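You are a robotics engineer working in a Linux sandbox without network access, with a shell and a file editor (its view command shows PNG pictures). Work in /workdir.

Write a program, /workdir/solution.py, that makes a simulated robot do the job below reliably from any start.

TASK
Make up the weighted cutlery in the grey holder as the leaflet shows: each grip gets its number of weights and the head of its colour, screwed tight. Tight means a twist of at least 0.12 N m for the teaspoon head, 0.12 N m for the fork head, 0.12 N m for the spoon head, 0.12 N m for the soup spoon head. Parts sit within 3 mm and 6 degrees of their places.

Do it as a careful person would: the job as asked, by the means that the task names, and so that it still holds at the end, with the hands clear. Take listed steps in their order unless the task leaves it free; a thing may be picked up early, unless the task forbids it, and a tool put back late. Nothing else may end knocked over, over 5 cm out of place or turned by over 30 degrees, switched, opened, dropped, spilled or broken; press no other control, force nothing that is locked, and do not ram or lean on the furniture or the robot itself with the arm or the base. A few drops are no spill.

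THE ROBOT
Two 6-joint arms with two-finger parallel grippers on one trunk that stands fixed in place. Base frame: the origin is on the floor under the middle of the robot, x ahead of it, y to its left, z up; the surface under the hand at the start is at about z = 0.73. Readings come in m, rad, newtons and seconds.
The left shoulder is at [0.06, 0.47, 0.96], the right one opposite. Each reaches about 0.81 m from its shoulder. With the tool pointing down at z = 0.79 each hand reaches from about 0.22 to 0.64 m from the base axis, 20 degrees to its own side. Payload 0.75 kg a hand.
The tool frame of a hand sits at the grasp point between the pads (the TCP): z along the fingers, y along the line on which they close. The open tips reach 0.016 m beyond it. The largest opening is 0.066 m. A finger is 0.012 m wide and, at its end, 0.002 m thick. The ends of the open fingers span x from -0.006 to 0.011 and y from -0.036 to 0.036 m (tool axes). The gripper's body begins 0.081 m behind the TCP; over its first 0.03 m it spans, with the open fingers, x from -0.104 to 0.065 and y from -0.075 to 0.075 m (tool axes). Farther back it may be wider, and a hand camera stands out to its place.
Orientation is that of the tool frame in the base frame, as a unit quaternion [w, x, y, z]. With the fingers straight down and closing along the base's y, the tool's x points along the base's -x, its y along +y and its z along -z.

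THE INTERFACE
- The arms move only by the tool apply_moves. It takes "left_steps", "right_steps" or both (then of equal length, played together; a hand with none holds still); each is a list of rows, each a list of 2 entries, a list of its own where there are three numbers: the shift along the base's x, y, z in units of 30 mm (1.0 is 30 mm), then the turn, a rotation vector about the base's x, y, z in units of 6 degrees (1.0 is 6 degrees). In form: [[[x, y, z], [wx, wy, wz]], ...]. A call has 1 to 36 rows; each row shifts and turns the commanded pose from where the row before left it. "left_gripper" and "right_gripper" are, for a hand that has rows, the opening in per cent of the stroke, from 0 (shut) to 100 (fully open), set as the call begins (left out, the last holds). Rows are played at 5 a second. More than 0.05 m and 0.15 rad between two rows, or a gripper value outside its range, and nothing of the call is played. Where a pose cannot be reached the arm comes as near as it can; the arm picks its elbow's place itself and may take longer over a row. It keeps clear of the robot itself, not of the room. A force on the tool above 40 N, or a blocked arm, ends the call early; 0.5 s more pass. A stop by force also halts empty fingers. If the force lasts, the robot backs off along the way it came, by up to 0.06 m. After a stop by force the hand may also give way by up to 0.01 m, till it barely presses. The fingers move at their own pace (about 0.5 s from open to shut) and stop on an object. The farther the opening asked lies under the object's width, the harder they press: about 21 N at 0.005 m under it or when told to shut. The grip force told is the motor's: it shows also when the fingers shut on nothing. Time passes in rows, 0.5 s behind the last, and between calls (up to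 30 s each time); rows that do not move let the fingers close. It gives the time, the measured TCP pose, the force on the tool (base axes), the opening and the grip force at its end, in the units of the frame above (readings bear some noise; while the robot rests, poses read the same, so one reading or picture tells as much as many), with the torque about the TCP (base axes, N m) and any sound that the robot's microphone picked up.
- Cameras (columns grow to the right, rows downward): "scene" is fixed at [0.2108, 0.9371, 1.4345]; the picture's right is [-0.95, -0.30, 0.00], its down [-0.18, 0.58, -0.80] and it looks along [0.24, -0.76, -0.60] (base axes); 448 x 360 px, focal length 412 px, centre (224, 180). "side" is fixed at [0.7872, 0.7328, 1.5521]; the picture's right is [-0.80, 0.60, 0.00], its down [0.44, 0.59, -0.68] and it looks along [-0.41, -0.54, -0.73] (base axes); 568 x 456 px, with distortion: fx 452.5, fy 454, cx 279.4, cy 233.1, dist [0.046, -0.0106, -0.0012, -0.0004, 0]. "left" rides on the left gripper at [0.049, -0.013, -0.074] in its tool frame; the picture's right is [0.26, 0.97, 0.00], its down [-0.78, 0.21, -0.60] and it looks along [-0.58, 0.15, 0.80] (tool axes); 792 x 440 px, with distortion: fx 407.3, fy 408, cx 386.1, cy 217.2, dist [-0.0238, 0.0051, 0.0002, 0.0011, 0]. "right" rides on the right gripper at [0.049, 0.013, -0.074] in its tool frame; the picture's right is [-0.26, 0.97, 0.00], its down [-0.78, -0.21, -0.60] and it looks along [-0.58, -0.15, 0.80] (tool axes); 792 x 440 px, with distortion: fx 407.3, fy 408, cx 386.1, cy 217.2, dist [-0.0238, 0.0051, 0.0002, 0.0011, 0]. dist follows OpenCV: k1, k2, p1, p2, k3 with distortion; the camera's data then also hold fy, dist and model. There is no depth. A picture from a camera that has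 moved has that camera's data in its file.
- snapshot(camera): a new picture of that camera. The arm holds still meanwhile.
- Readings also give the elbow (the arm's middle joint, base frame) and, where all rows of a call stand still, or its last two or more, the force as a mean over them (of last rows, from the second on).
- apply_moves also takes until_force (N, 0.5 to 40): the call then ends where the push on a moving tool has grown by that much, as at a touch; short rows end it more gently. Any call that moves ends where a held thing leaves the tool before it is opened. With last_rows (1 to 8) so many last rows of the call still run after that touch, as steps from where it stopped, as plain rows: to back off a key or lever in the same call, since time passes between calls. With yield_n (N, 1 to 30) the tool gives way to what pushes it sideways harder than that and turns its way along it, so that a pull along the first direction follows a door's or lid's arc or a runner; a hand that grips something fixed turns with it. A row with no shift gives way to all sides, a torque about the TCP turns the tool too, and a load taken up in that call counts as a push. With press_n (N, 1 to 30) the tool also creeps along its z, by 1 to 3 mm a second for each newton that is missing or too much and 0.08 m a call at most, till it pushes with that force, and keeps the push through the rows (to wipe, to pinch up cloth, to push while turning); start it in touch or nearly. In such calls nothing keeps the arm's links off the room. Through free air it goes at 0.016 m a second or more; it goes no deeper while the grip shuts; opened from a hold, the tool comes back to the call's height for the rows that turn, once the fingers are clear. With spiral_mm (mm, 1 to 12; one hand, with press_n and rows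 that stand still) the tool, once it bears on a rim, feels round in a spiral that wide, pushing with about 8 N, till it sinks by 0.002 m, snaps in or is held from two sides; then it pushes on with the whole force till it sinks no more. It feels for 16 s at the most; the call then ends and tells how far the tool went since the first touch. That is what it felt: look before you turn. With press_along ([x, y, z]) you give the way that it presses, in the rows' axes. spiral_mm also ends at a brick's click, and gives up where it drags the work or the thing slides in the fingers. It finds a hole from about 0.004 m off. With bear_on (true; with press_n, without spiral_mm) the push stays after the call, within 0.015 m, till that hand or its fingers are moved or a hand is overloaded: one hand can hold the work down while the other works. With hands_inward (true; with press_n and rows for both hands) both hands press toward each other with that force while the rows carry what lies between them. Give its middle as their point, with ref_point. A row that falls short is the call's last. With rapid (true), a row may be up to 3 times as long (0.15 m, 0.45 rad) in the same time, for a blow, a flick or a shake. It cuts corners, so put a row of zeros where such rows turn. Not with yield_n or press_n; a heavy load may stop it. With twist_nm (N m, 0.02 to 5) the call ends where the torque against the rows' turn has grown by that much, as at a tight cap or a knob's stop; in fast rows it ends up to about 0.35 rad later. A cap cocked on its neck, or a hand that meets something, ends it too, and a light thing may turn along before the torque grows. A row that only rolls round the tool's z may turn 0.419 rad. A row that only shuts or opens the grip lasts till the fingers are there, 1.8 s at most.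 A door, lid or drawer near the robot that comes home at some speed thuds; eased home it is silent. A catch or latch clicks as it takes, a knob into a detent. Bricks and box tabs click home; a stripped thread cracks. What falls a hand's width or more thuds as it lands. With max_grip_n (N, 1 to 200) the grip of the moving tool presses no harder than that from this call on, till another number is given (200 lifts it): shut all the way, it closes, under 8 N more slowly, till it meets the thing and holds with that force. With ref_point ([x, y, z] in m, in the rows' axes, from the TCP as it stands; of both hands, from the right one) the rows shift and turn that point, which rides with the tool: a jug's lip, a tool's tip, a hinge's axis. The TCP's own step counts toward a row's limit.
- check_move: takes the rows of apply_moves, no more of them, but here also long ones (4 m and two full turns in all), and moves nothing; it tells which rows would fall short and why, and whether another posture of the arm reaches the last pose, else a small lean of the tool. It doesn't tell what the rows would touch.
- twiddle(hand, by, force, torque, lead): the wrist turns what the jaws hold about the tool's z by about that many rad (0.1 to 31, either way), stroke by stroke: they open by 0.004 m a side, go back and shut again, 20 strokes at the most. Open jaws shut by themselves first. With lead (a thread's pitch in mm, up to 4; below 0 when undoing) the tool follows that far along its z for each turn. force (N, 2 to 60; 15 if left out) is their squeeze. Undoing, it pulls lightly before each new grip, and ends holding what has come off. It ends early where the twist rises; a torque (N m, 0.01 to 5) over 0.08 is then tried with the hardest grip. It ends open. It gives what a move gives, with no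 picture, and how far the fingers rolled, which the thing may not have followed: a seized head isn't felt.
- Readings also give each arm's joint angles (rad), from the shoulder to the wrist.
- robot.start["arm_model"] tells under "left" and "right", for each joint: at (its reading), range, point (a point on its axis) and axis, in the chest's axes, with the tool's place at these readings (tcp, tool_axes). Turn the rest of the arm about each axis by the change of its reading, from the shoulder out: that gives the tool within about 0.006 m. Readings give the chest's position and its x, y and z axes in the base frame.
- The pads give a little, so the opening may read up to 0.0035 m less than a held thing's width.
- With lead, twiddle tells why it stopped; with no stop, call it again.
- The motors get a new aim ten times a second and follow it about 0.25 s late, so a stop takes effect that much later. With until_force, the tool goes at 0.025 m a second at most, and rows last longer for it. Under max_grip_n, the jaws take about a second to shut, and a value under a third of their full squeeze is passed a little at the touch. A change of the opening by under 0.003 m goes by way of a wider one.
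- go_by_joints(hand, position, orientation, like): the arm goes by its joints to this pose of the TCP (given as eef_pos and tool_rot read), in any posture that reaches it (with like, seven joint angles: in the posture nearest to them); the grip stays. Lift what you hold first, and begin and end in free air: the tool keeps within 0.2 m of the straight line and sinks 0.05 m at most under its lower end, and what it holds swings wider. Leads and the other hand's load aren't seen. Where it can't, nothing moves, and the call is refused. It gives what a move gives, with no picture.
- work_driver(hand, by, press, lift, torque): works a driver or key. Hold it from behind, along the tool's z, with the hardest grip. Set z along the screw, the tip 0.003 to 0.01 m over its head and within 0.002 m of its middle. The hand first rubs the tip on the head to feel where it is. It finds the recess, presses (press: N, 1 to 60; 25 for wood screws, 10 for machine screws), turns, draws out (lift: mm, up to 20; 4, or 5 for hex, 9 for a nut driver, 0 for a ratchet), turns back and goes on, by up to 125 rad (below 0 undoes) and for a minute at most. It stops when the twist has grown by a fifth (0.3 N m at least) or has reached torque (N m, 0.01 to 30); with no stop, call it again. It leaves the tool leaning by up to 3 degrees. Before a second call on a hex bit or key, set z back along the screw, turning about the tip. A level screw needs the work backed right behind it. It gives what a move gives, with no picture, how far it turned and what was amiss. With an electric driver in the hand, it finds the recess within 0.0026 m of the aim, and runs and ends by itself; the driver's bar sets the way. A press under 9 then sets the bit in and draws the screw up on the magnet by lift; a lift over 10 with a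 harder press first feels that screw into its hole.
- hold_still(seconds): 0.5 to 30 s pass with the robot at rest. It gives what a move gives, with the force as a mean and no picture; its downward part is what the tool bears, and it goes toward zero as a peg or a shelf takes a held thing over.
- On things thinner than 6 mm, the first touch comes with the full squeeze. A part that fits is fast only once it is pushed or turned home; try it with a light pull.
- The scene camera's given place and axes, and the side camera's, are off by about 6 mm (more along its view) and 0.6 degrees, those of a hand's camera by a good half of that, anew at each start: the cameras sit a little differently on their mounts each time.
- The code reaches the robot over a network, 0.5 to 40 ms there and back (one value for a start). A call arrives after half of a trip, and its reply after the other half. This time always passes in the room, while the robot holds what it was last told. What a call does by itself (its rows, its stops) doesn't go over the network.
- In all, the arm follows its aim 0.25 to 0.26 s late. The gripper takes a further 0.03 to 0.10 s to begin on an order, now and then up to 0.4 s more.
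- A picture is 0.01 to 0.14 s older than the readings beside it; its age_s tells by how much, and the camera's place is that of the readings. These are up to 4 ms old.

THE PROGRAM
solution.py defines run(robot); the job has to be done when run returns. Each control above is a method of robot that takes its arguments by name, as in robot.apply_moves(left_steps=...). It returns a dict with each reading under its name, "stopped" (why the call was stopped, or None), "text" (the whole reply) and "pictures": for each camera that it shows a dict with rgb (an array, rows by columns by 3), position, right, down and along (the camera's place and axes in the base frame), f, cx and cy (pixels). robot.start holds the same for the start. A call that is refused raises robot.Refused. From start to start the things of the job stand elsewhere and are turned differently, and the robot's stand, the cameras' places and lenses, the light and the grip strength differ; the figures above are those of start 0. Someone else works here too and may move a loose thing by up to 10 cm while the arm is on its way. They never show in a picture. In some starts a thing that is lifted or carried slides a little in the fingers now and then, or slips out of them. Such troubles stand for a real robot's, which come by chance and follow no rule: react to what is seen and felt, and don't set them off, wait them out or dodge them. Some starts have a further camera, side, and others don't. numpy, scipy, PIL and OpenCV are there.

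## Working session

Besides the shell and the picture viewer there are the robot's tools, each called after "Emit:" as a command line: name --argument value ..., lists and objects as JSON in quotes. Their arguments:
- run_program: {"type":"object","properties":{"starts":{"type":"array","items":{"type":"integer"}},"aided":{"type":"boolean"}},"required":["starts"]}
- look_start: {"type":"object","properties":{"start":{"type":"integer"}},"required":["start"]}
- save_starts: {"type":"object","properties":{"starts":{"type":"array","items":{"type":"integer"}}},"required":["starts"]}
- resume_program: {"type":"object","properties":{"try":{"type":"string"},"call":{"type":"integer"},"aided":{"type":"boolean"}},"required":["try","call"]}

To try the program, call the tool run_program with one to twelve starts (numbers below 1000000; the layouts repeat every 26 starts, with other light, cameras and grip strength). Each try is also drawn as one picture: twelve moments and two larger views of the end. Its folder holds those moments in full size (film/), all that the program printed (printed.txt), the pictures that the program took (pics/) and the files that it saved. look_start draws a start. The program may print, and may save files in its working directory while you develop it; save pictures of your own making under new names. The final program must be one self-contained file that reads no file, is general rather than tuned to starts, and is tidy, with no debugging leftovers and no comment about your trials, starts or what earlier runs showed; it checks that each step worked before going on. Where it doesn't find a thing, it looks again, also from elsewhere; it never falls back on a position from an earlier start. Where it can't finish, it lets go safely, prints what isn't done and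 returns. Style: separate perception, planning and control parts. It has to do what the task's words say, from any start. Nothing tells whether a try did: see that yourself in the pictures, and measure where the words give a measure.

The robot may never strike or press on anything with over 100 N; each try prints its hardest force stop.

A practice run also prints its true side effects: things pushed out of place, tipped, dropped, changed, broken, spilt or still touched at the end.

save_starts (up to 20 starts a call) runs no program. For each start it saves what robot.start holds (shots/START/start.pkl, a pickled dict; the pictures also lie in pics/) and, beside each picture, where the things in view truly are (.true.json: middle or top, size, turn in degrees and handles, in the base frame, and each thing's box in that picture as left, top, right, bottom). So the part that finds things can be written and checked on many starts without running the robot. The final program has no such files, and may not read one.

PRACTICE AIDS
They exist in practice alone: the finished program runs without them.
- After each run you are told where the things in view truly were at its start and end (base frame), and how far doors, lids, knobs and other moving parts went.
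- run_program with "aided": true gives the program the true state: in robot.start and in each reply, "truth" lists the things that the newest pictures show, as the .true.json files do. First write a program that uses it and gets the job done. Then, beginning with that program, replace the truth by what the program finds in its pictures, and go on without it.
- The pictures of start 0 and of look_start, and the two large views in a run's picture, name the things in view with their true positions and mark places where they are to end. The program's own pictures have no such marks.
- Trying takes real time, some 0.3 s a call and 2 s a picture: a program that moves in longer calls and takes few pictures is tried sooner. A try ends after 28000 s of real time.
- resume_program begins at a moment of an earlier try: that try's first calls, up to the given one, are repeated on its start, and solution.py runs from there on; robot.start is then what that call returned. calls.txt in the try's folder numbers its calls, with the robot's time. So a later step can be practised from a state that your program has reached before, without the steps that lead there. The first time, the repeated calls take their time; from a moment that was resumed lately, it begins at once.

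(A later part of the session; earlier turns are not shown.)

```bash
cd /workdir; wc -l src/*.py; cat src/a_common.py; cat src/e_planning.py
```

```text
   153 src/a_common.py
   144 src/b_kinematics.py
   323 src/c_vision.py
   458 src/d_world.py
   486 src/e_planning.py
   166 src/f_control.py
   296 src/g_job.py
   156 src/h_run.py
  2182 total
"""Makes up the weighted cutlery: grips into the holder, weights into the grips, heads screwed on.

Parts of this file: geometry, kinematics, perception, planning, control, and the job itself.
Lengths are in m, angles in rad, and a pose is a 4 x 4 matrix. A part's own frame has its origin
in the middle of its foot and z along its length.
"""
import functools
import itertools
from collections import deque, namedtuple

import cv2
import numpy as np
import scipy.sparse as sparse
from scipy.sparse.linalg import spsolve
from scipy.spatial import ConvexHull
from scipy.spatial.transform import Rotation

MM = 0.001
DEG = np.pi / 180
HANDS = ("left", "right")
EX, EY, EZ = np.eye(3)
TABLE_Z = 0.73
TABLE_AREA = np.array([[0.20, -0.58], [0.86, 0.68]])

# What the leaflet asks for, in the order of its steps and of the holder's sockets.
RECIPE = {"yellow": 1, "green": 2, "blue": 3, "red": 4}

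# Sizes of the parts.
GRIP_SIDE, GRIP_LENGTH = 28 * MM, 108 * MM
WEIGHT_RADIUS, WEIGHT_LENGTH = 7.75 * MM, 20 * MM
STUB_RADIUS, STUB_LENGTH = 7.5 * MM, 14.2 * MM
THREAD_PITCH, THREAD_LENGTH = 2 * MM, 6 * MM
COLLAR_RADIUS, COLLAR_TOP = 13.7 * MM, 29.8 * MM
HEAD_LENGTH = {"yellow": 103 * MM, "green": 123 * MM, "blue": 119 * MM, "red": 115 * MM}
BOWL_RADIUS = {"yellow": 13 * MM, "green": 13 * MM, "blue": 19 * MM, "red": 23 * MM}
SOCKET_PITCH, SOCKET_SIDE, SOCKET_RIM, PLATE_TOP = 66 * MM, 40.8 * MM, 39.3 * MM, 8 * MM
RACK_SIZE = np.array([46.5, 233.6, 22]) * MM
LEAFLET_SIZE, LEAFLET_LEAN = (0.42, 0.30), 30 * DEG


# ======================================================================================
# Geometry
# ======================================================================================

def rotation(vector):
    """Rotation matrices from rotation vectors of any leading shape."""
    vector = np.asarray(vector, float)
    return Rotation.from_rotvec(vector.reshape(-1, 3)).as_matrix().reshape(vector.shape + (3,))


def rotation_vector(matrix):
    return Rotation.from_matrix(matrix.reshape(-1, 3, 3)).as_rotvec().reshape(matrix.shape[:-1])


def about(axis, angle):
    return rotation(np.multiply.outer(angle, axis))


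def transposed(matrix):
    return np.swapaxes(matrix, -1, -2)


def times(matrix, vector):
    return np.einsum("...ij,...j->...i", matrix, vector)


def unit(vector):
    return vector / np.maximum(np.linalg.norm(vector, axis=-1, keepdims=True), 1e-12)


def wrapped(angle, period=2 * np.pi):
    return (angle + period / 2) % period - period / 2


def pose(turn=np.eye(3), place=(0.0, 0.0, 0.0)):
    place = np.asarray(place, float)
    out = np.zeros(np.broadcast_shapes(turn.shape[:-2], place.shape[:-1]) + (4, 4))
    out[..., :3, :3], out[..., :3, 3], out[..., 3, 3] = turn, place, 1.0
    return out


def inverse(frame):
    turn = transposed(frame[..., :3, :3])
    return pose(turn, -times(turn, frame[..., :3, 3]))


def carried(frame, points):
    """Points of a frame, expressed in the frame's parent."""
    return points @ transposed(frame[..., :3, :3]) + (
        frame[..., :3, 3] if np.ndim(points) == 1 else frame[..., None, :3, 3])


def shifted(frame, offset):
    return pose(frame[..., :3, :3], frame[..., :3, 3] + offset)


def nudged(frame, twist):
    """The frame turned about its own origin by twist[:3] and shifted by twist[3:]."""
    return pose(rotation(twist[..., :3]) @ frame[..., :3, :3], frame[..., :3, 3] + twist[..., 3:])


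def difference(frame, base):
    """The twist that nudges base onto frame."""
    turn = rotation_vector(frame[..., :3, :3] @ transposed(base[..., :3, :3]))
    return np.concatenate([turn, frame[..., :3, 3] - base[..., :3, 3]], -1)


def turned_about(frame, point, turn):
    return pose(turn @ frame[..., :3, :3], point + times(turn, frame[..., :3, 3] - point))


def aligning(source, target):
    """The smallest rotation that takes one unit vector onto another."""
    cross = np.cross(source, target)
    return rotation(unit(cross) * np.arctan2(np.linalg.norm(cross), source @ target))


def heading(vector):
    return np.arctan2(vector[..., 1], vector[..., 0])


def cross_matrix(vector):
    return np.cross(np.eye(3), vector[..., None, :])


def grid(*axes):
    return np.stack(np.meshgrid(*axes, indexing="ij"), -1).reshape(-1, len(axes))


def box(low, high):
    return grid(*zip(low, high)).astype(float)


def lathe(profile, sides=24):
    """Corners of a body of revolution about z with the given (radius, z) profile."""
    angles = np.arange(sides) * 2 * np.pi / sides
    return np.concatenate([np.c_[r * np.cos(angles), r * np.sin(angles), np.full(sides, z)]
                           for r, z in profile])


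def rounded_box(low, high, radius):
    ball = lathe([(np.cos(a), np.sin(a)) for a in np.linspace(-np.pi / 2, np.pi / 2, 7)], 12)
    corners = box(np.add(low, radius), np.subtract(high, radius))
    points = (corners[:, None] + radius * ball).reshape(-1, 3)
    return points[ConvexHull(points).vertices]


def faces(corners):
    """The planes (n, c) of a convex body, n . x + c <= 0 inside, padded to twelve."""
    planes = np.unique(np.round(ConvexHull(corners).equations, 6), axis=0)
    return np.resize(planes, (12, 4))


# ======================================================================================
# Planning: clearances, routes and viewpoints
# ======================================================================================

OPEN = 66 * MM
PLATFORM_FRONT, PLATFORM_TOP = 0.19, 0.84
HAND_BOXES = np.array([[[-25, -77, -102], [25, 77, -69]], [[24, 2, -97], [63, 25, -71]],
                       [[-117, -30, -140], [-20, 30, -96]], [[-40, -40, -245], [40, 40, -100]]]) * MM
BODY_MARGIN, FOREARM_RADIUS = 4 * MM, 45 * MM
HEADROOM = TABLE_Z + 0.135


def skin(corners, spacing):
    """Points on the faces of the box around some corners."""
    low, high = corners.min(0), corners.max(0)
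    points = grid(*[np.linspace(a, b, int(np.ceil((b - a) / spacing)) + 1) for a, b in zip(low, high)])
    return points[np.any((points == low) | (points == high), 1)]


def head_profiles(colour):
    """(radius, z) profiles of the room that a head's stub, collar, stem and bowl take up as it turns."""
    top, wide = HEAD_LENGTH[colour], BOWL_RADIUS[colour]
    neck = 58 * MM
    bowl = [(max(wide * np.sin(a) ** 0.7, 4 * MM), neck + (top - neck) * (1 - np.cos(a)) / 2)
            for a in np.linspace(0, 3.14, 9)]
    if colour == "green":
        bowl = [(5 * MM, neck)] + [(wide, z) for z in np.linspace(neck + 16 * MM, top, 7)]
    return ([(STUB_RADIUS, z) for z in np.linspace(0, STUB_LENGTH, 3)],
            [(COLLAR_RADIUS, z) for z in np.linspace(STUB_LENGTH, COLLAR_TOP, 3)],
            [(5 * MM, z) for z in np.linspace(COLLAR_TOP, neck, 5)], bowl)


@functools.cache
def bulk(kind, colour):
    """A thing as clouds of surface points, one for each convex part."""
    if kind == "head":
        return [lathe(profile, 14) for profile in head_profiles(colour)]
    if kind == "weight":
        return [lathe([(WEIGHT_RADIUS, z) for z in np.linspace(0, WEIGHT_LENGTH, 4)], 10)]
    shape = make_shape(kind, colour)
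    return [skin(corners, 7.5 * MM) for corners, tint in shape.pieces if kind != "holder" or tint == DARK]


def surface(thing):
    return carried(thing.pose, np.concatenate(bulk(thing.kind, thing.colour)))


def bounding_planes(corners):
    """Twelve planes around a cloud of points that is roughly round about z."""
    normals = np.r_[lathe([(1, 0)], 8), [EZ, -EZ, EZ, -EZ]]
    return np.c_[normals, -(corners @ normals.T).max(0)]


class Figure:
    """A hand at an opening, with what it holds, as convex solids in the tool frame.

    Behind the fingers come the rail, the camera, a bracket and the wrist.
    """

    def __init__(self, arm, width, load=None, held_at=None):
        self.arm = arm
        pieces = finger_bodies(width) + [box(*ends) * [1, np.sign(arm.mount[1, 3]), 1] for ends in HAND_BOXES]
        solids = [faces(corners) for corners in pieces]
        margins = [0, 0, 0, 0] + [BODY_MARGIN] * len(HAND_BOXES)
        self.corners = np.concatenate(pieces)
        self.margins = np.repeat(margins, 8)
        for cloud in bulk(load.kind, load.colour) if load else []:
            solids.append(planes_in(held_at, bounding_planes(cloud)))
            margins.append(0)
            self.corners = np.r_[self.corners, carried(held_at, cloud)]
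        self.margins = np.r_[self.margins, np.zeros(len(self.corners) - len(self.margins))]
        self.solids = np.array(solids) - np.multiply.outer(margins, [0, 0, 0, 1])[:, None]


@functools.cache
def bare_hand(arm, width):
    return Figure(arm, width)


class Room:
    """What there is to keep clear of."""

    def __init__(self, clouds):
        self.clouds = clouds
        self.points = np.concatenate([np.zeros((0, 3)), *clouds.values()])

    @classmethod
    def of(cls, world):
        clouds = {thing: surface(thing) for thing in world.things}
        if world.leaflet is not None:
            corner, sides = world.leaflet[0], world.leaflet[[1, 2]] - world.leaflet[0]
            clouds["leaflet"] = corner + grid(np.linspace(0, 1, 32), np.linspace(0, 1, 22)) @ sides
        return cls(clouds)

    def without(self, *things):
        return Room({key: cloud for key, cloud in self.clouds.items() if key not in things})

    def along_with(self, *things):
        return Room({**self.clouds, **{thing: surface(thing) for thing in things}})

    def forearm_clearance(self, arm, joints):
        elbows, wrists = np.moveaxis(arm.chain(joints)[0][:, 2:4], 1, 0)
        offsets = self.points[self.points[:, 2] > wrists[:, 2].min() - 2 * FOREARM_RADIUS][::3] - wrists[:, None]
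        along = np.einsum("npc,nc->np", offsets, unit(elbows - wrists))
        squares = np.sum(offsets ** 2, 2) - np.clip(along, 0, arm.forearm) * along
        return np.sqrt(np.maximum(squares.min(1, initial=1.0), 0)) - FOREARM_RADIUS

    def clearance(self, figure, joints):
        """For each posture, the least distance from the figure and the forearm to anything, up to 30 mm."""
        if len(joints) == 0:
            return np.zeros(0)
        arm = figure.arm
        tools = arm.true_pose(joints)
        corners = carried(tools, figure.corners)
        x, y, z = np.moveaxis(corners, -1, 0)
        fixed = np.minimum(np.minimum(z - TABLE_Z, np.maximum(x - PLATFORM_FRONT, z - PLATFORM_TOP)),
                           np.maximum(TABLE_AREA[1, 1] + 0.03 - y, z - 1.0))
        least = np.minimum(np.minimum((fixed - figure.margins).min(1), self.forearm_clearance(arm, joints)), 0.03)
        planes = figure.solids.transpose(1, 0, 2).reshape(-1, 4).astype(np.float32)
        low, high = corners.min(1) - 0.03, corners.max(1) + 0.03
        points = self.points[np.all((self.points > low.min(0)) & (self.points < high.max(0)), 1)]
        own_low, own_high = figure.corners.min(0), figure.corners.max(0)
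        for k, back in enumerate(inverse(tools)):
            if least[k] > 0:
                local, margin = carried(back, points), least[k] + BODY_MARGIN
                local = local[np.all((local > own_low - margin) & (local < own_high + margin), 1)]
                depths = (planes[:, :3] @ local.T.astype(np.float32) + planes[:, 3:]).reshape(12, -1)
                least[k] = depths.max(0).min(initial=least[k])
        return least


def line(start, end, step=0.01):
    """Tool poses along the straight way from one pose to another, both included."""
    twist = difference(end, start)
    count = int(max(np.linalg.norm(twist[3:]) / step, np.linalg.norm(twist[:3]) / (5 * step))) + 2
    return nudged(start, np.outer(np.linspace(0, 1, count), twist))


def arc(tool, pivot, angle):
    """Tool poses along a turn about the vertical through a point."""
    return turned_about(tool, pivot, about(EZ, np.linspace(0, angle, 12)))


def joint_line(start, end):
    return np.linspace(start, end, int(np.abs(end - start).max() / 0.04) + 2)


def route(arm, room, figure, start, goal, wanted=0.02):
    """A way between two postures that keeps well clear, as legs of joint angles: up, across and down.

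    A long way leads above the tallest parts if it can. Near its ends a way may be as tight as they
    are. Failing that, the least tight way is given.
    """
    ends = arm.true_pose(np.array([start, goal]))
    at_ends = room.clearance(figure, np.array([start, goal])) - 1 * MM
    levels = ends[:, 2, 3].min() + np.arange(0, 0.33, 0.025)
    if np.linalg.norm(ends[0, :2, 3] - ends[1, :2, 3]) > 0.08:
        hanging = (ends[:, 2, 3] - carried(ends, figure.corners)[..., 2].min(1)).max()
        levels = np.r_[levels[levels >= HEADROOM + hanging], levels[levels < HEADROOM + hanging][::-1]]
    best, least_lack = None, np.inf
    for level, pull in itertools.product(levels, (0.0, 0.5)):
        legs = []
        for joints, end in zip((start, goal), ends):
            inward = unit((arm.shoulder - end[:3, 3]) * [1, 1, 0])
            rise = max(level - end[2, 3], 0.0)
            leg = arm.joints_for(line(end, shifted(end, rise * (EZ + pull * inward)))) if rise else joints[None]
            legs.append(np.r_[joints[None], leg[1:]])
        if any(len(leg) > 1 and arm.slack(leg[1:]).min() < min(arm.slack(leg[0]), 0) - 0.05 for leg in legs):
            continue
        legs = [legs[0], joint_line(legs[0][-1], legs[1][-1]), legs[1][::-1]]
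        path = np.concatenate(legs)
        apart = np.linalg.norm(difference(arm.true_pose(path)[:, None], ends) * [0.1, 0.1, 0.1, 1, 1, 1], axis=-1)
        needed = np.minimum((at_ends + 0.2 * np.maximum(apart - 0.025, 0)).min(1), wanted)
        lack = 0.0
        for k in (2, 0, 1, 3):
            spare = room.clearance(figure, path[k::4])
            tight = np.any(spare < np.minimum(needed[k::4], 5 * MM))
            lack = np.inf if tight else max(lack, np.max(needed[k::4] - spare, initial=0))
            if lack >= least_lack:
                break
        if lack < least_lack:
            best, least_lack = [leg for leg in legs if len(leg) > 1], lack
        if least_lack < 2 * MM:
            break
    return best


def parking(arm):
    """A posture that keeps the hand high and out of the other arm's way."""
    return arm.joints_for(pose(tool_turn(0.0, 0.0), arm.shoulder + [0.24, 0.03 * np.sign(arm.shoulder[1]), 0.09]))


class Lookout:
    """Chooses high viewpoints for an arm's camera that show what has been seen least."""

    def __init__(self, arm):
        self.arm = arm
        side = np.sign(arm.shoulder[1])
        choices = grid(np.arange(0.24, 0.6, 0.08), side * np.arange(-0.04, 0.6, 0.09), [1.0, 1.07],
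                       np.array([-100, -50, 0, 50, 100]) * DEG, np.array([-25, -5, 15]) * DEG)
        azimuth = heading(choices[:, :2] - arm.shoulder[:2]) + choices[:, 3]
        joints = arm.joints_for(pose(tool_turn(azimuth, choices[:, 4]), choices[:, :3]))
        self.postures = joints[arm.slack(joints) > 0.15]
        self.used = deque(maxlen=8)

    def shown(self, sample, points, joints):
        """How well each posture would show each point, judged with the fingers of a sample view."""
        cameras = self.arm.true_pose(joints) @ self.arm.camera_mount()
        places = carried(inverse(cameras), points)
        pixels = sample.project(places)
        free = sample.sample(sample.free_of_fingers(), pixels, cv2.INTER_NEAREST)
        distance = np.linalg.norm(places, axis=-1)
        steep = (cameras[:, None, 2, 3] - points[:, 2]) / distance
        return free * sample.contains(pixels, 15) * (places[..., 2] > 0) * np.minimum(0.42 * steep / distance, 1)

    def choose(self, room, sample, points, need):
        """The next posture, and how well it shows each point."""
        shown = self.shown(sample, points, self.postures)
        novelty = np.min([np.full(len(self.postures), 1.5)]
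                         + [np.linalg.norm((self.postures - used) * [2, 1, 1, 1, 1, 0.5], axis=1)
                            for used in self.used], 0)
        for k in np.argsort(-(shown @ need) * novelty ** 0.5):
            if room.clearance(bare_hand(self.arm, OPEN), self.postures[k][None])[0] > 0.025:
                self.used.append(self.postures[k])
                return self.postures[k], shown[k]


# ======================================================================================
# Planning: grasps and transfers
# ======================================================================================

Grasp = namedtuple("Grasp", "height depth lean")
Pick = namedtuple("Pick", "thing arm tool held score")
Strokes = namedtuple("Strokes", "arm grasp first last")
STAND_OFF, LIFT, SPARE_OPENING = 45 * MM, 25 * MM, 18 * MM
COLLAR_GRASP, SCREW_OPENING, FIRST_TURN = (27.5 * MM, 8 * MM), 41 * MM, 30 * DEG


def tool_on_part(grasp, azimuth):
    """The tool's pose in a part's frame: the pads, at the grasp's depth, cross the axis at its height."""
    turn = tool_turn(azimuth, grasp.lean)
    return pose(turn, EZ * grasp.height - turn @ np.array([PAD_X, 0, grasp.depth]))


def grasps_for(thing):
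    """Ways to hold a part, the most natural first."""
    if thing.upright:
        leans = {"head": [50, 46, 55, 43, 60, 65]}.get(thing.kind, [10, 0, 20, 30, -10, 38, -20, 45, -30, 52])
        height, depth = {"grip": (92, 2), "weight": (14.5, 10), "head": (26, 8)}[thing.kind]
    else:
        leans = [50, 55, 60, 45, 70, 80, -40, -50]
        height, depth = {"grip": (75, 7), "weight": (13, 10), "head": (24, 7)}[thing.kind]
    return [Grasp(height * MM, depth * MM, lean * DEG) for lean in leans]


def azimuths(kind):
    return np.arange(0, 360, 90 if kind == "grip" else 10) * DEG


def opening_for(thing):
    return 2 * HALF_WIDTH[thing.kind] + SPARE_OPENING


def backed(tool, distance=STAND_OFF):
    return shifted(tool, -distance * tool[..., :3, 2])


def merits(arm, stages):
    """How good each of several candidates is; minus infinity where it can't be done.

    A stage is (room, figure, tool poses, least clearance), with one pose for each candidate.
    """
    joints = np.array([arm.joints_for(tools) for _, _, tools, _ in stages])
    slack = arm.slack(joints).min(0)
    fit = (slack > 0.04) & (np.abs(joints - joints[0]).max((0, 2)) < 1.1)
    spare = np.full(len(slack), 10 * MM)
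    for (room, figure, _, least), postures in zip(stages, joints):
        spare[fit] = np.minimum(spare[fit], room.clearance(figure, postures[fit]) - least)
        fit &= spare > 0
    twist = np.nan_to_num(np.abs(joints[0][:, [3, 5]])) @ [0.25, 0.12]
    return np.where(fit, np.sqrt(np.maximum(spare, 0) / (10 * MM)) + np.minimum(slack / 0.3, 1) - twist, -np.inf)


class Place:
    """Where a part is to go: a pose on an anchor, how deep in an opening, and the turn it gets there."""

    def __init__(self, anchor, offset, depth=0.0, turn=0.0):
        self.anchor, self.offset, self.depth, self.turn = anchor, offset, depth, turn
        self.hover = depth + 16 * MM

    @classmethod
    def socket(cls, holder, colour):
        return cls(holder, pose(place=socket_place(colour)), SOCKET_RIM - PLATE_TOP)

    @classmethod
    def bore(cls, grip, kind):
        depth, turn = (6 * MM, 0.0) if kind == "weight" else (STUB_LENGTH - THREAD_LENGTH, FIRST_TURN)
        return cls(grip, pose(place=EZ * (GRIP_LENGTH - depth)), depth, turn)

    @property
    def pose(self):
        return self.anchor.pose @ self.offset if self.anchor else self.offset

    def choices(self, arm, room, thing, held):
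        """Tool poses that put a held part here, and their merits."""
        tools, turned = (self.pose @ pose(about(EZ, azimuths(thing.kind) - turn)) @ inverse(held)
                         for turn in (0.0, self.turn))
        hand, laden = bare_hand(arm, opening_for(thing)), Figure(arm, 2 * HALF_WIDTH[thing.kind], thing, held)
        stages = [(room, hand, turned, 0.5 * MM), (room, hand, backed(turned, 30 * MM), 3 * MM),
                  (room, laden, shifted(tools, EZ * self.hover), 3 * MM),
                  (room.without(self.anchor), laden, shifted(tools, EZ * 5 * MM), 3 * MM)]
        return tools, merits(arm, stages)


def possible_picks(arms, room, thing, caution=0.0):
    """For each arm and grasp the best way to take a part; the room includes the part."""
    rest = room.without(thing)
    for (rank, grasp), arm, frame in itertools.product(enumerate(grasps_for(thing)), arms, thing.frames()):
        hand, tools = bare_hand(arm, opening_for(thing)), frame @ tool_on_part(grasp, azimuths(thing.kind))
        scores = merits(arm, [(room, hand, tools, 1.5 * MM + caution),
                              (room, hand, backed(tools, STAND_OFF / 2), 2 * MM + caution),
                              (room, hand, backed(tools), 4 * MM),
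                              (rest, hand, shifted(tools, EZ * LIFT), 2 * MM)])
        if np.isfinite(scores.max()):
            tool = tools[scores.argmax()]
            yield Pick(thing, arm, tool, inverse(tool) @ frame, scores.max() - 0.1 * rank)


def best_pick(picks, room, place):
    """Of the picks of one part, the one that serves best for a place, or None."""
    best, best_score = None, -np.inf
    for pick in picks:
        if best_score > pick.score + 1.8:
            break
        score = pick.score + place.choices(pick.arm, room.without(pick.thing), pick.thing, pick.held)[1].max()
        if score > best_score:
            best, best_score = pick, score
    return best


def free_places(room, kind):
    """Places on the table, in reach of both arms, where a part could stand for a while; best first."""
    spots = grid(np.arange(0.27, 0.46, 0.02), np.arange(-0.40, 0.50, 0.02), [TABLE_Z])
    gaps = np.array([np.linalg.norm(room.points[::2, :2] - spot[:2], axis=1).min(initial=1.0) for spot in spots])
    scores = np.minimum(gaps, 0.08) - 0.12 * np.linalg.norm(spots[:, :2] - [0.35, 0.0], axis=1)
    chosen = []
    for spot in spots[[k for k in np.argsort(-scores) if gaps[k] > 0.035]]:
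        if all(np.linalg.norm(spot - other) > 0.05 for other in chosen):
            chosen.append(spot)
    yaws = np.array([0, 30, 60] if kind == "grip" else [0]) * DEG
    return [Place(None, pose(about(EZ, yaw), spot)) for spot in chosen[:20] for yaw in yaws]


class Mover:
    """Plans the next move, a pick and its target, in the world as it is known."""

    ORDER = ("grip", "weight", "head")

    def __init__(self, world):
        self.arms, self.room = list(world.arms.values()), Room.of(world)
        self.loose = [thing for kind in self.ORDER for thing in world.loose(kind)]
        self.grips = {colour: Thing("grip", colour, Place.socket(world.holder, colour).pose) for colour in RECIPE}

    def picks(self, room, thing, caution=0.0):
        return sorted(possible_picks(self.arms, room, thing, caution), key=lambda pick: -pick.score)

    def can_take(self, room, thing, caution=0.0):
        return any(possible_picks(self.arms, room, thing, caution))

    def can_put(self, room, thing, place):
        standing = Thing(thing.kind, thing.colour, pose())
        return any(np.isfinite(place.choices(arm, room, standing, inverse(tool_on_part(grasp, 0.0)))[1].max())
                   for grasp in grasps_for(standing) for arm in self.arms)

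    def when_due(self, room, thing):
        """A room as it will be when a part's turn comes: earlier parts used up, the holder filled."""
        earlier = self.ORDER[:self.ORDER.index(thing.kind)]
        others = [grip for grip in self.grips.values() if grip.colour != thing.colour]
        filling = {"grip": others, "weight": others, "head": [*self.grips.values(), *map(head_on, others)]}
        return room.without(*[t for t in self.loose if t.kind in earlier]).along_with(*filling[thing.kind])

    def aside(self, thing, suits):
        """A move to a free place where the part suits a purpose and can be taken again, or None."""
        picks = self.picks(self.room, thing)[:8]
        for stop in free_places(self.room, thing.kind) if picks else []:
            pick = best_pick(picks, self.room, stop)
            if pick:
                there = Thing(thing.kind, thing.colour, stop.pose)
                after = self.room.without(thing).along_with(there)
                if self.can_take(self.when_due(after, there), there, 2 * MM) and suits(after, there):
                    return pick, stop
        return None

    def hindrances(self, spot, works, spared):
        """The fewest loose parts around a spot that have to go for works(room) to hold, nearest first."""
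        distances = {t: np.linalg.norm((t.middle - spot)[:2]) for t in self.loose if t not in spared}
        gone = sorted((t for t in distances if distances[t] < 0.25), key=distances.get)
        if not works(self.room.without(*gone)):
            return []
        for thing in gone[::-1]:
            rest = [t for t in gone if t is not thing]
            gone = rest if works(self.room.without(*rest)) else gone
        return gone

    def make_way(self, spot, works, spared, depth=2):
        """A move that takes away a hindrance, or else a part that keeps one from being taken, or None."""
        for _ in range(3):
            blockers = self.hindrances(spot, works, spared)
            moves = itertools.chain(
                (self.aside(t, lambda after, _: works(after.without(*blockers))) for t in blockers),
                (self.set_free(t, spared, depth - 1) for t in blockers if depth))
            move = next(filter(None, moves), None)
            if move or not blockers:
                return move
            spared = spared + blockers[:1]
        return None

    def set_free(self, thing, spared=(), depth=2):
        return self.make_way(thing.middle, lambda room: self.can_take(room, thing), [*spared, thing], depth)

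    def towards(self, errands):
        """The next move for one of some (part, place) pairs, or None.

        If no part can go to its place at once, one is set down on the way, or room is made for it.
        """
        options = []
        for thing, place in errands:
            picks = self.picks(self.room, thing)
            pick = best_pick(picks, self.room, place)
            if pick:
                return pick, place
            options.append((thing, place, picks))
        for thing, place, picks in sorted(options, key=lambda option: not option[2]):
            if not self.can_put(self.room.without(thing), thing, place):
                move = self.make_way(place.pose[:3, 3], lambda room: self.can_put(room.without(thing), thing, place), [thing])
            elif picks:
                move = self.aside(thing, lambda after, there: best_pick(self.picks(after, there, 1 * MM), after, place))
            else:
                move = self.set_free(thing)
            if move:
                return move
        return None

    def walled_in(self):
        """The parts that could hardly be taken any more once the holder has filled up."""
        bare = self.room.without(*self.loose)
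        return [thing for thing in self.loose
                if not self.can_take(self.when_due(bare, thing).along_with(thing), thing, 1.5 * MM)]

    def clearing(self, parts):
        """The next move that gets one of some parts out into the open, or None."""
        moves = itertools.chain((self.aside(thing, lambda *_: True) for thing in parts), map(self.set_free, parts))
        return next(filter(None, moves), None)


def plan_strokes(arms, room, grip):
    """The arm, grasp and widest range of azimuths for turning a grip's head; the room is without that head."""
    head = head_on(grip)
    room, best, widest = room.along_with(head), None, 15 * DEG
    angles = np.arange(180, -180, -5) * DEG
    for lean, arm in itertools.product((50, 46, 57, 65), arms):
        grasp, hand = Grasp(*COLLAR_GRASP, lean * DEG), bare_hand(arm, SCREW_OPENING)
        tools = head.pose @ tool_on_part(grasp, angles)
        joints = arm.joints_for(tools)
        fit = (arm.slack(joints) > 0.12) & (np.abs(joints - np.roll(joints, 1, 0)).max(1) < 0.25)
        fit[fit] = room.clearance(hand, joints[fit]) > 3 * MM
        for good, run in itertools.groupby(range(len(angles)), lambda k: fit[k]):
            run = list(run)
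            excess = max(len(run) - 29, 0) // 2
            first, last = angles[run[excess]], angles[run[-1 - excess]]
            if good and first - last > widest + 6 * DEG:
                entry = backed(head.pose @ tool_on_part(grasp, np.array([(first + last) / 2])))
                if np.isfinite(merits(arm, [(room, hand, entry, 4 * MM)])[0]):
                    best, widest = Strokes(arm, grasp, first, last), first - last
    return best


def head_order(arms, room, grips):
    """The order of the heads in which the finished ones hinder the turning of the others least."""
    @functools.cache
    def effort(grip, before):
        strokes = plan_strokes(arms, room.along_with(*map(head_on, before)), grip)
        return 1 / (strokes.first - strokes.last) if strokes else 100.0

    return min(itertools.permutations(grips),
               key=lambda order: sum(effort(grip, frozenset(order[:k])) for k, grip in enumerate(order)))
```

```bash
cd /workdir; cat src/f_control.py
```

```text
# ======================================================================================
# Control
# ======================================================================================

class Setback(Exception):
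    """A step did not go as planned; near tells where things may have changed."""

    def __init__(self, reason, near=None):
        super().__init__(reason)
        self.near = near


class Hand:
    """Moves one arm along paths of joint readings, and keeps track of what it holds.

    Each joint sags under its load and trails its command by a band of friction, so the command leads
    by both. The elbow sticks and jumps, so the last millimetres are left to the wrist and shoulder.
    """

    ROW_SHIFT, ROW_TURN, ROW_LIMITS = 0.03, 6 * DEG, (0.145, 0.048)
    BAND = np.array([3.0, 2.1, 3.1, 3.0, 2.5, 3.0]) * 1e-3
    BAND_PER_LOAD = np.array([0, 1.8, 1.3, 0, 0, 0]) * 1e-3
    SAG_PER_LOAD = np.array([0, 2.9, 2.7, 0, 0, 0]) * 1e-3

    def __init__(self, robot, arm):
        self.robot, self.arm, self.name = robot, arm, arm.hand
        self.reading = robot.start
        self.aim, self.way = self.joints, np.zeros(6)
        self.command = self.command_for(self.aim, self.way)
        self.load = self.held = None
        self.views = deque()

    @property
    def joints(self):
        """The joint angles that give the pose as it is read, which is finer than their own reading."""
        fine = self.arm.backward(pose_read(self.reading, self.name))
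        coarse = joints_read(self.reading, self.name)
        return fine if np.abs(fine - coarse).max() < 0.05 else coarse

    @property
    def tool(self):
        return self.arm.true_pose(self.joints)

    @property
    def width(self):
        return self.reading[self.name + "_grip_width"]

    def grips(self, thing):
        return abs(self.width + 1 * MM - 2 * HALF_WIDTH[thing.kind]) < 2.5 * MM

    def command_for(self, joints, way):
        """The pose to command for a posture that each joint reaches going its way: -1, 0 or 1."""
        loads = np.zeros_like(joints)
        loads[..., [1, 2, 4]] = self.arm.loads(joints)
        return self.arm.forward(joints + way * (self.BAND + self.BAND_PER_LOAD * np.abs(loads))
                                - self.SAG_PER_LOAD * loads)

    def send(self, poses, opening=None, **options):
        """Plays commanded poses as rows; says whether they all ran."""
        if opening is not None:
            options[self.name + "_gripper"] = float(np.clip(100 * opening / OPEN, 0, 100))
        twists = difference(poses, np.r_[self.command[None], poses[:-1]])
        pieces = (np.linalg.norm(twists.reshape(-1, 2, 3), axis=2) // self.ROW_LIMITS).max(1).astype(int) + 1
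        rows = [[(twist[3:] / self.ROW_SHIFT).tolist(), (twist[:3] / self.ROW_TURN).tolist()]
                for twist in np.repeat(twists / pieces[:, None], pieces, 0)]
        self.command = poses[-1]
        for first in range(0, len(rows), 36):
            self.reading = self.robot.apply_moves(**{self.name + "_steps": rows[first:first + 36]}, **options)
            if self.reading["stopped"] or "out of reach" in self.reading["text"]:
                self.aim, self.command = self.joints, pose_read(self.reading, self.name)
                note("STOP", self.reading["stopped"] or "out of reach")
                return False
        return True

    def play(self, aims, rest, **options):
        """Aims at postures row by row, then rests for some rows; says whether they all ran."""
        ways = []
        for aim in aims:
            self.way = np.where(np.abs(aim - self.aim) > 0.0005, np.sign(aim - self.aim), self.way)
            self.aim = aim
            ways.append(self.way)
        poses = self.command_for(aims, np.array(ways))
        return self.send(np.r_[poses, poses[[-1] * rest]], **options)

    def follow(self, path, pace=1.0, rest=0, **options):
        """Goes along a path that begins where the arm is; at pace 1 a row is 40 mm or 7.5 degrees."""
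        self.aim = self.joints
        path = np.r_[self.aim[None], path[1:]]
        tools = self.arm.forward(path)
        steps = np.linalg.norm(difference(tools[1:], tools[:-1]).reshape(-1, 2, 3), axis=2)
        run = np.r_[0, np.cumsum((steps / [7.5 * DEG, 0.04]).max(1))] / pace + 1e-9
        count = int(np.ceil(run[-1])) + 2 * (run[-1] > 1.5)
        speeds = np.minimum(np.minimum(np.arange(count), np.arange(count)[::-1]) + 1, 3)
        at = run[-1] * np.cumsum(speeds) / speeds.sum()
        return self.play(np.transpose([np.interp(at, run, angles) for angles in path.T]), rest, **options)

    def trace(self, tools, pace, rest=3, **options):
        """Goes through true poses of the tool; says whether it got to the end."""
        path = self.arm.joints_for(tools)
        if not np.isfinite(path[1:]).all():
            raise Setback("a pose is out of reach")
        return self.follow(path, pace, rest, **options)

    def straight(self, tool, pace=0.5, rest=3):
        if not self.trace(line(self.tool, tool, 0.005), pace, rest):
            raise Setback("the hand was stopped", self.tool[:3, 3])

    def adjust(self, change, rows=1):
        """Moves some joints on by a little and leaves the others' commands as they are."""
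        if not self.play(self.aim + np.outer(np.linspace(0, 1, rows + 1)[1:], change), 3):
            raise Setback("the hand was stopped", self.tool[:3, 3])

    def levers(self, tip):
        """Where a point of the tool is, and how it moves with each joint."""
        points, axes, _ = self.arm.chain(self.joints)
        place = carried(self.tool, tip)
        return place, np.cross(axes, place - points).T

    def line_up(self, tip, target, tolerance, tries=5):
        """Bends the wrist until the shoulder alone would lower a point of the tool onto a target.

        Gives by how much it would still miss.
        """
        for attempt in range(tries + 1):
            place, levers = self.levers(tip)
            error = target - place
            miss = np.linalg.norm(error - levers[:, 1] * error[2] / levers[2, 1])
            used = [1, 3 if np.sin(self.joints[4]) > 0.4 else 0, 4]
            change = np.zeros(6)
            change[used] = np.linalg.lstsq(levers[:, used], error, rcond=0.03)[0]
            change[1] = 0.0
            change = np.where(np.abs(change) < 0.0015, 0.0, np.clip(0.85 * change, -0.04, 0.04))
            if miss < tolerance or attempt == tries or not change.any():
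                return miss
            self.adjust(change)

    def dip(self, tip, level, press=0.0, tries=3):
        """Lowers a point of the tool to a level by the shoulder alone; gives by how much it stays above."""
        for attempt in range(tries + 1):
            place, levers = self.levers(tip)
            short = place[2] - level
            if short < 1.2 * MM or attempt == tries:
                return short
            self.adjust(np.eye(6)[1] * (short + press) / -levers[2, 1], 2)

    def home_in(self, tool, tolerance):
        """Brings the pads from nearby onto a pose."""
        pads = np.array([PAD_X, 0, 8 * MM])
        target = carried(tool, pads)
        self.line_up(pads, target, tolerance, 2)
        self.dip(pads, target[2], tries=2)

    def shut(self):
        self.send(np.array([self.command] * 4), 0.0)

    def open(self, opening):
        self.send(np.array([self.command] * 3), opening)
        self.load = self.held = None

    def look(self):
        picture = self.robot.snapshot(camera=self.name)
        self.reading = {**self.reading, **picture}
        self.views.append(View(self.arm, self.reading, picture["pictures"][self.name]))
        if len(self.views) > 10:
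            self.views.popleft().drop_picture()
        return self.views[-1]
```

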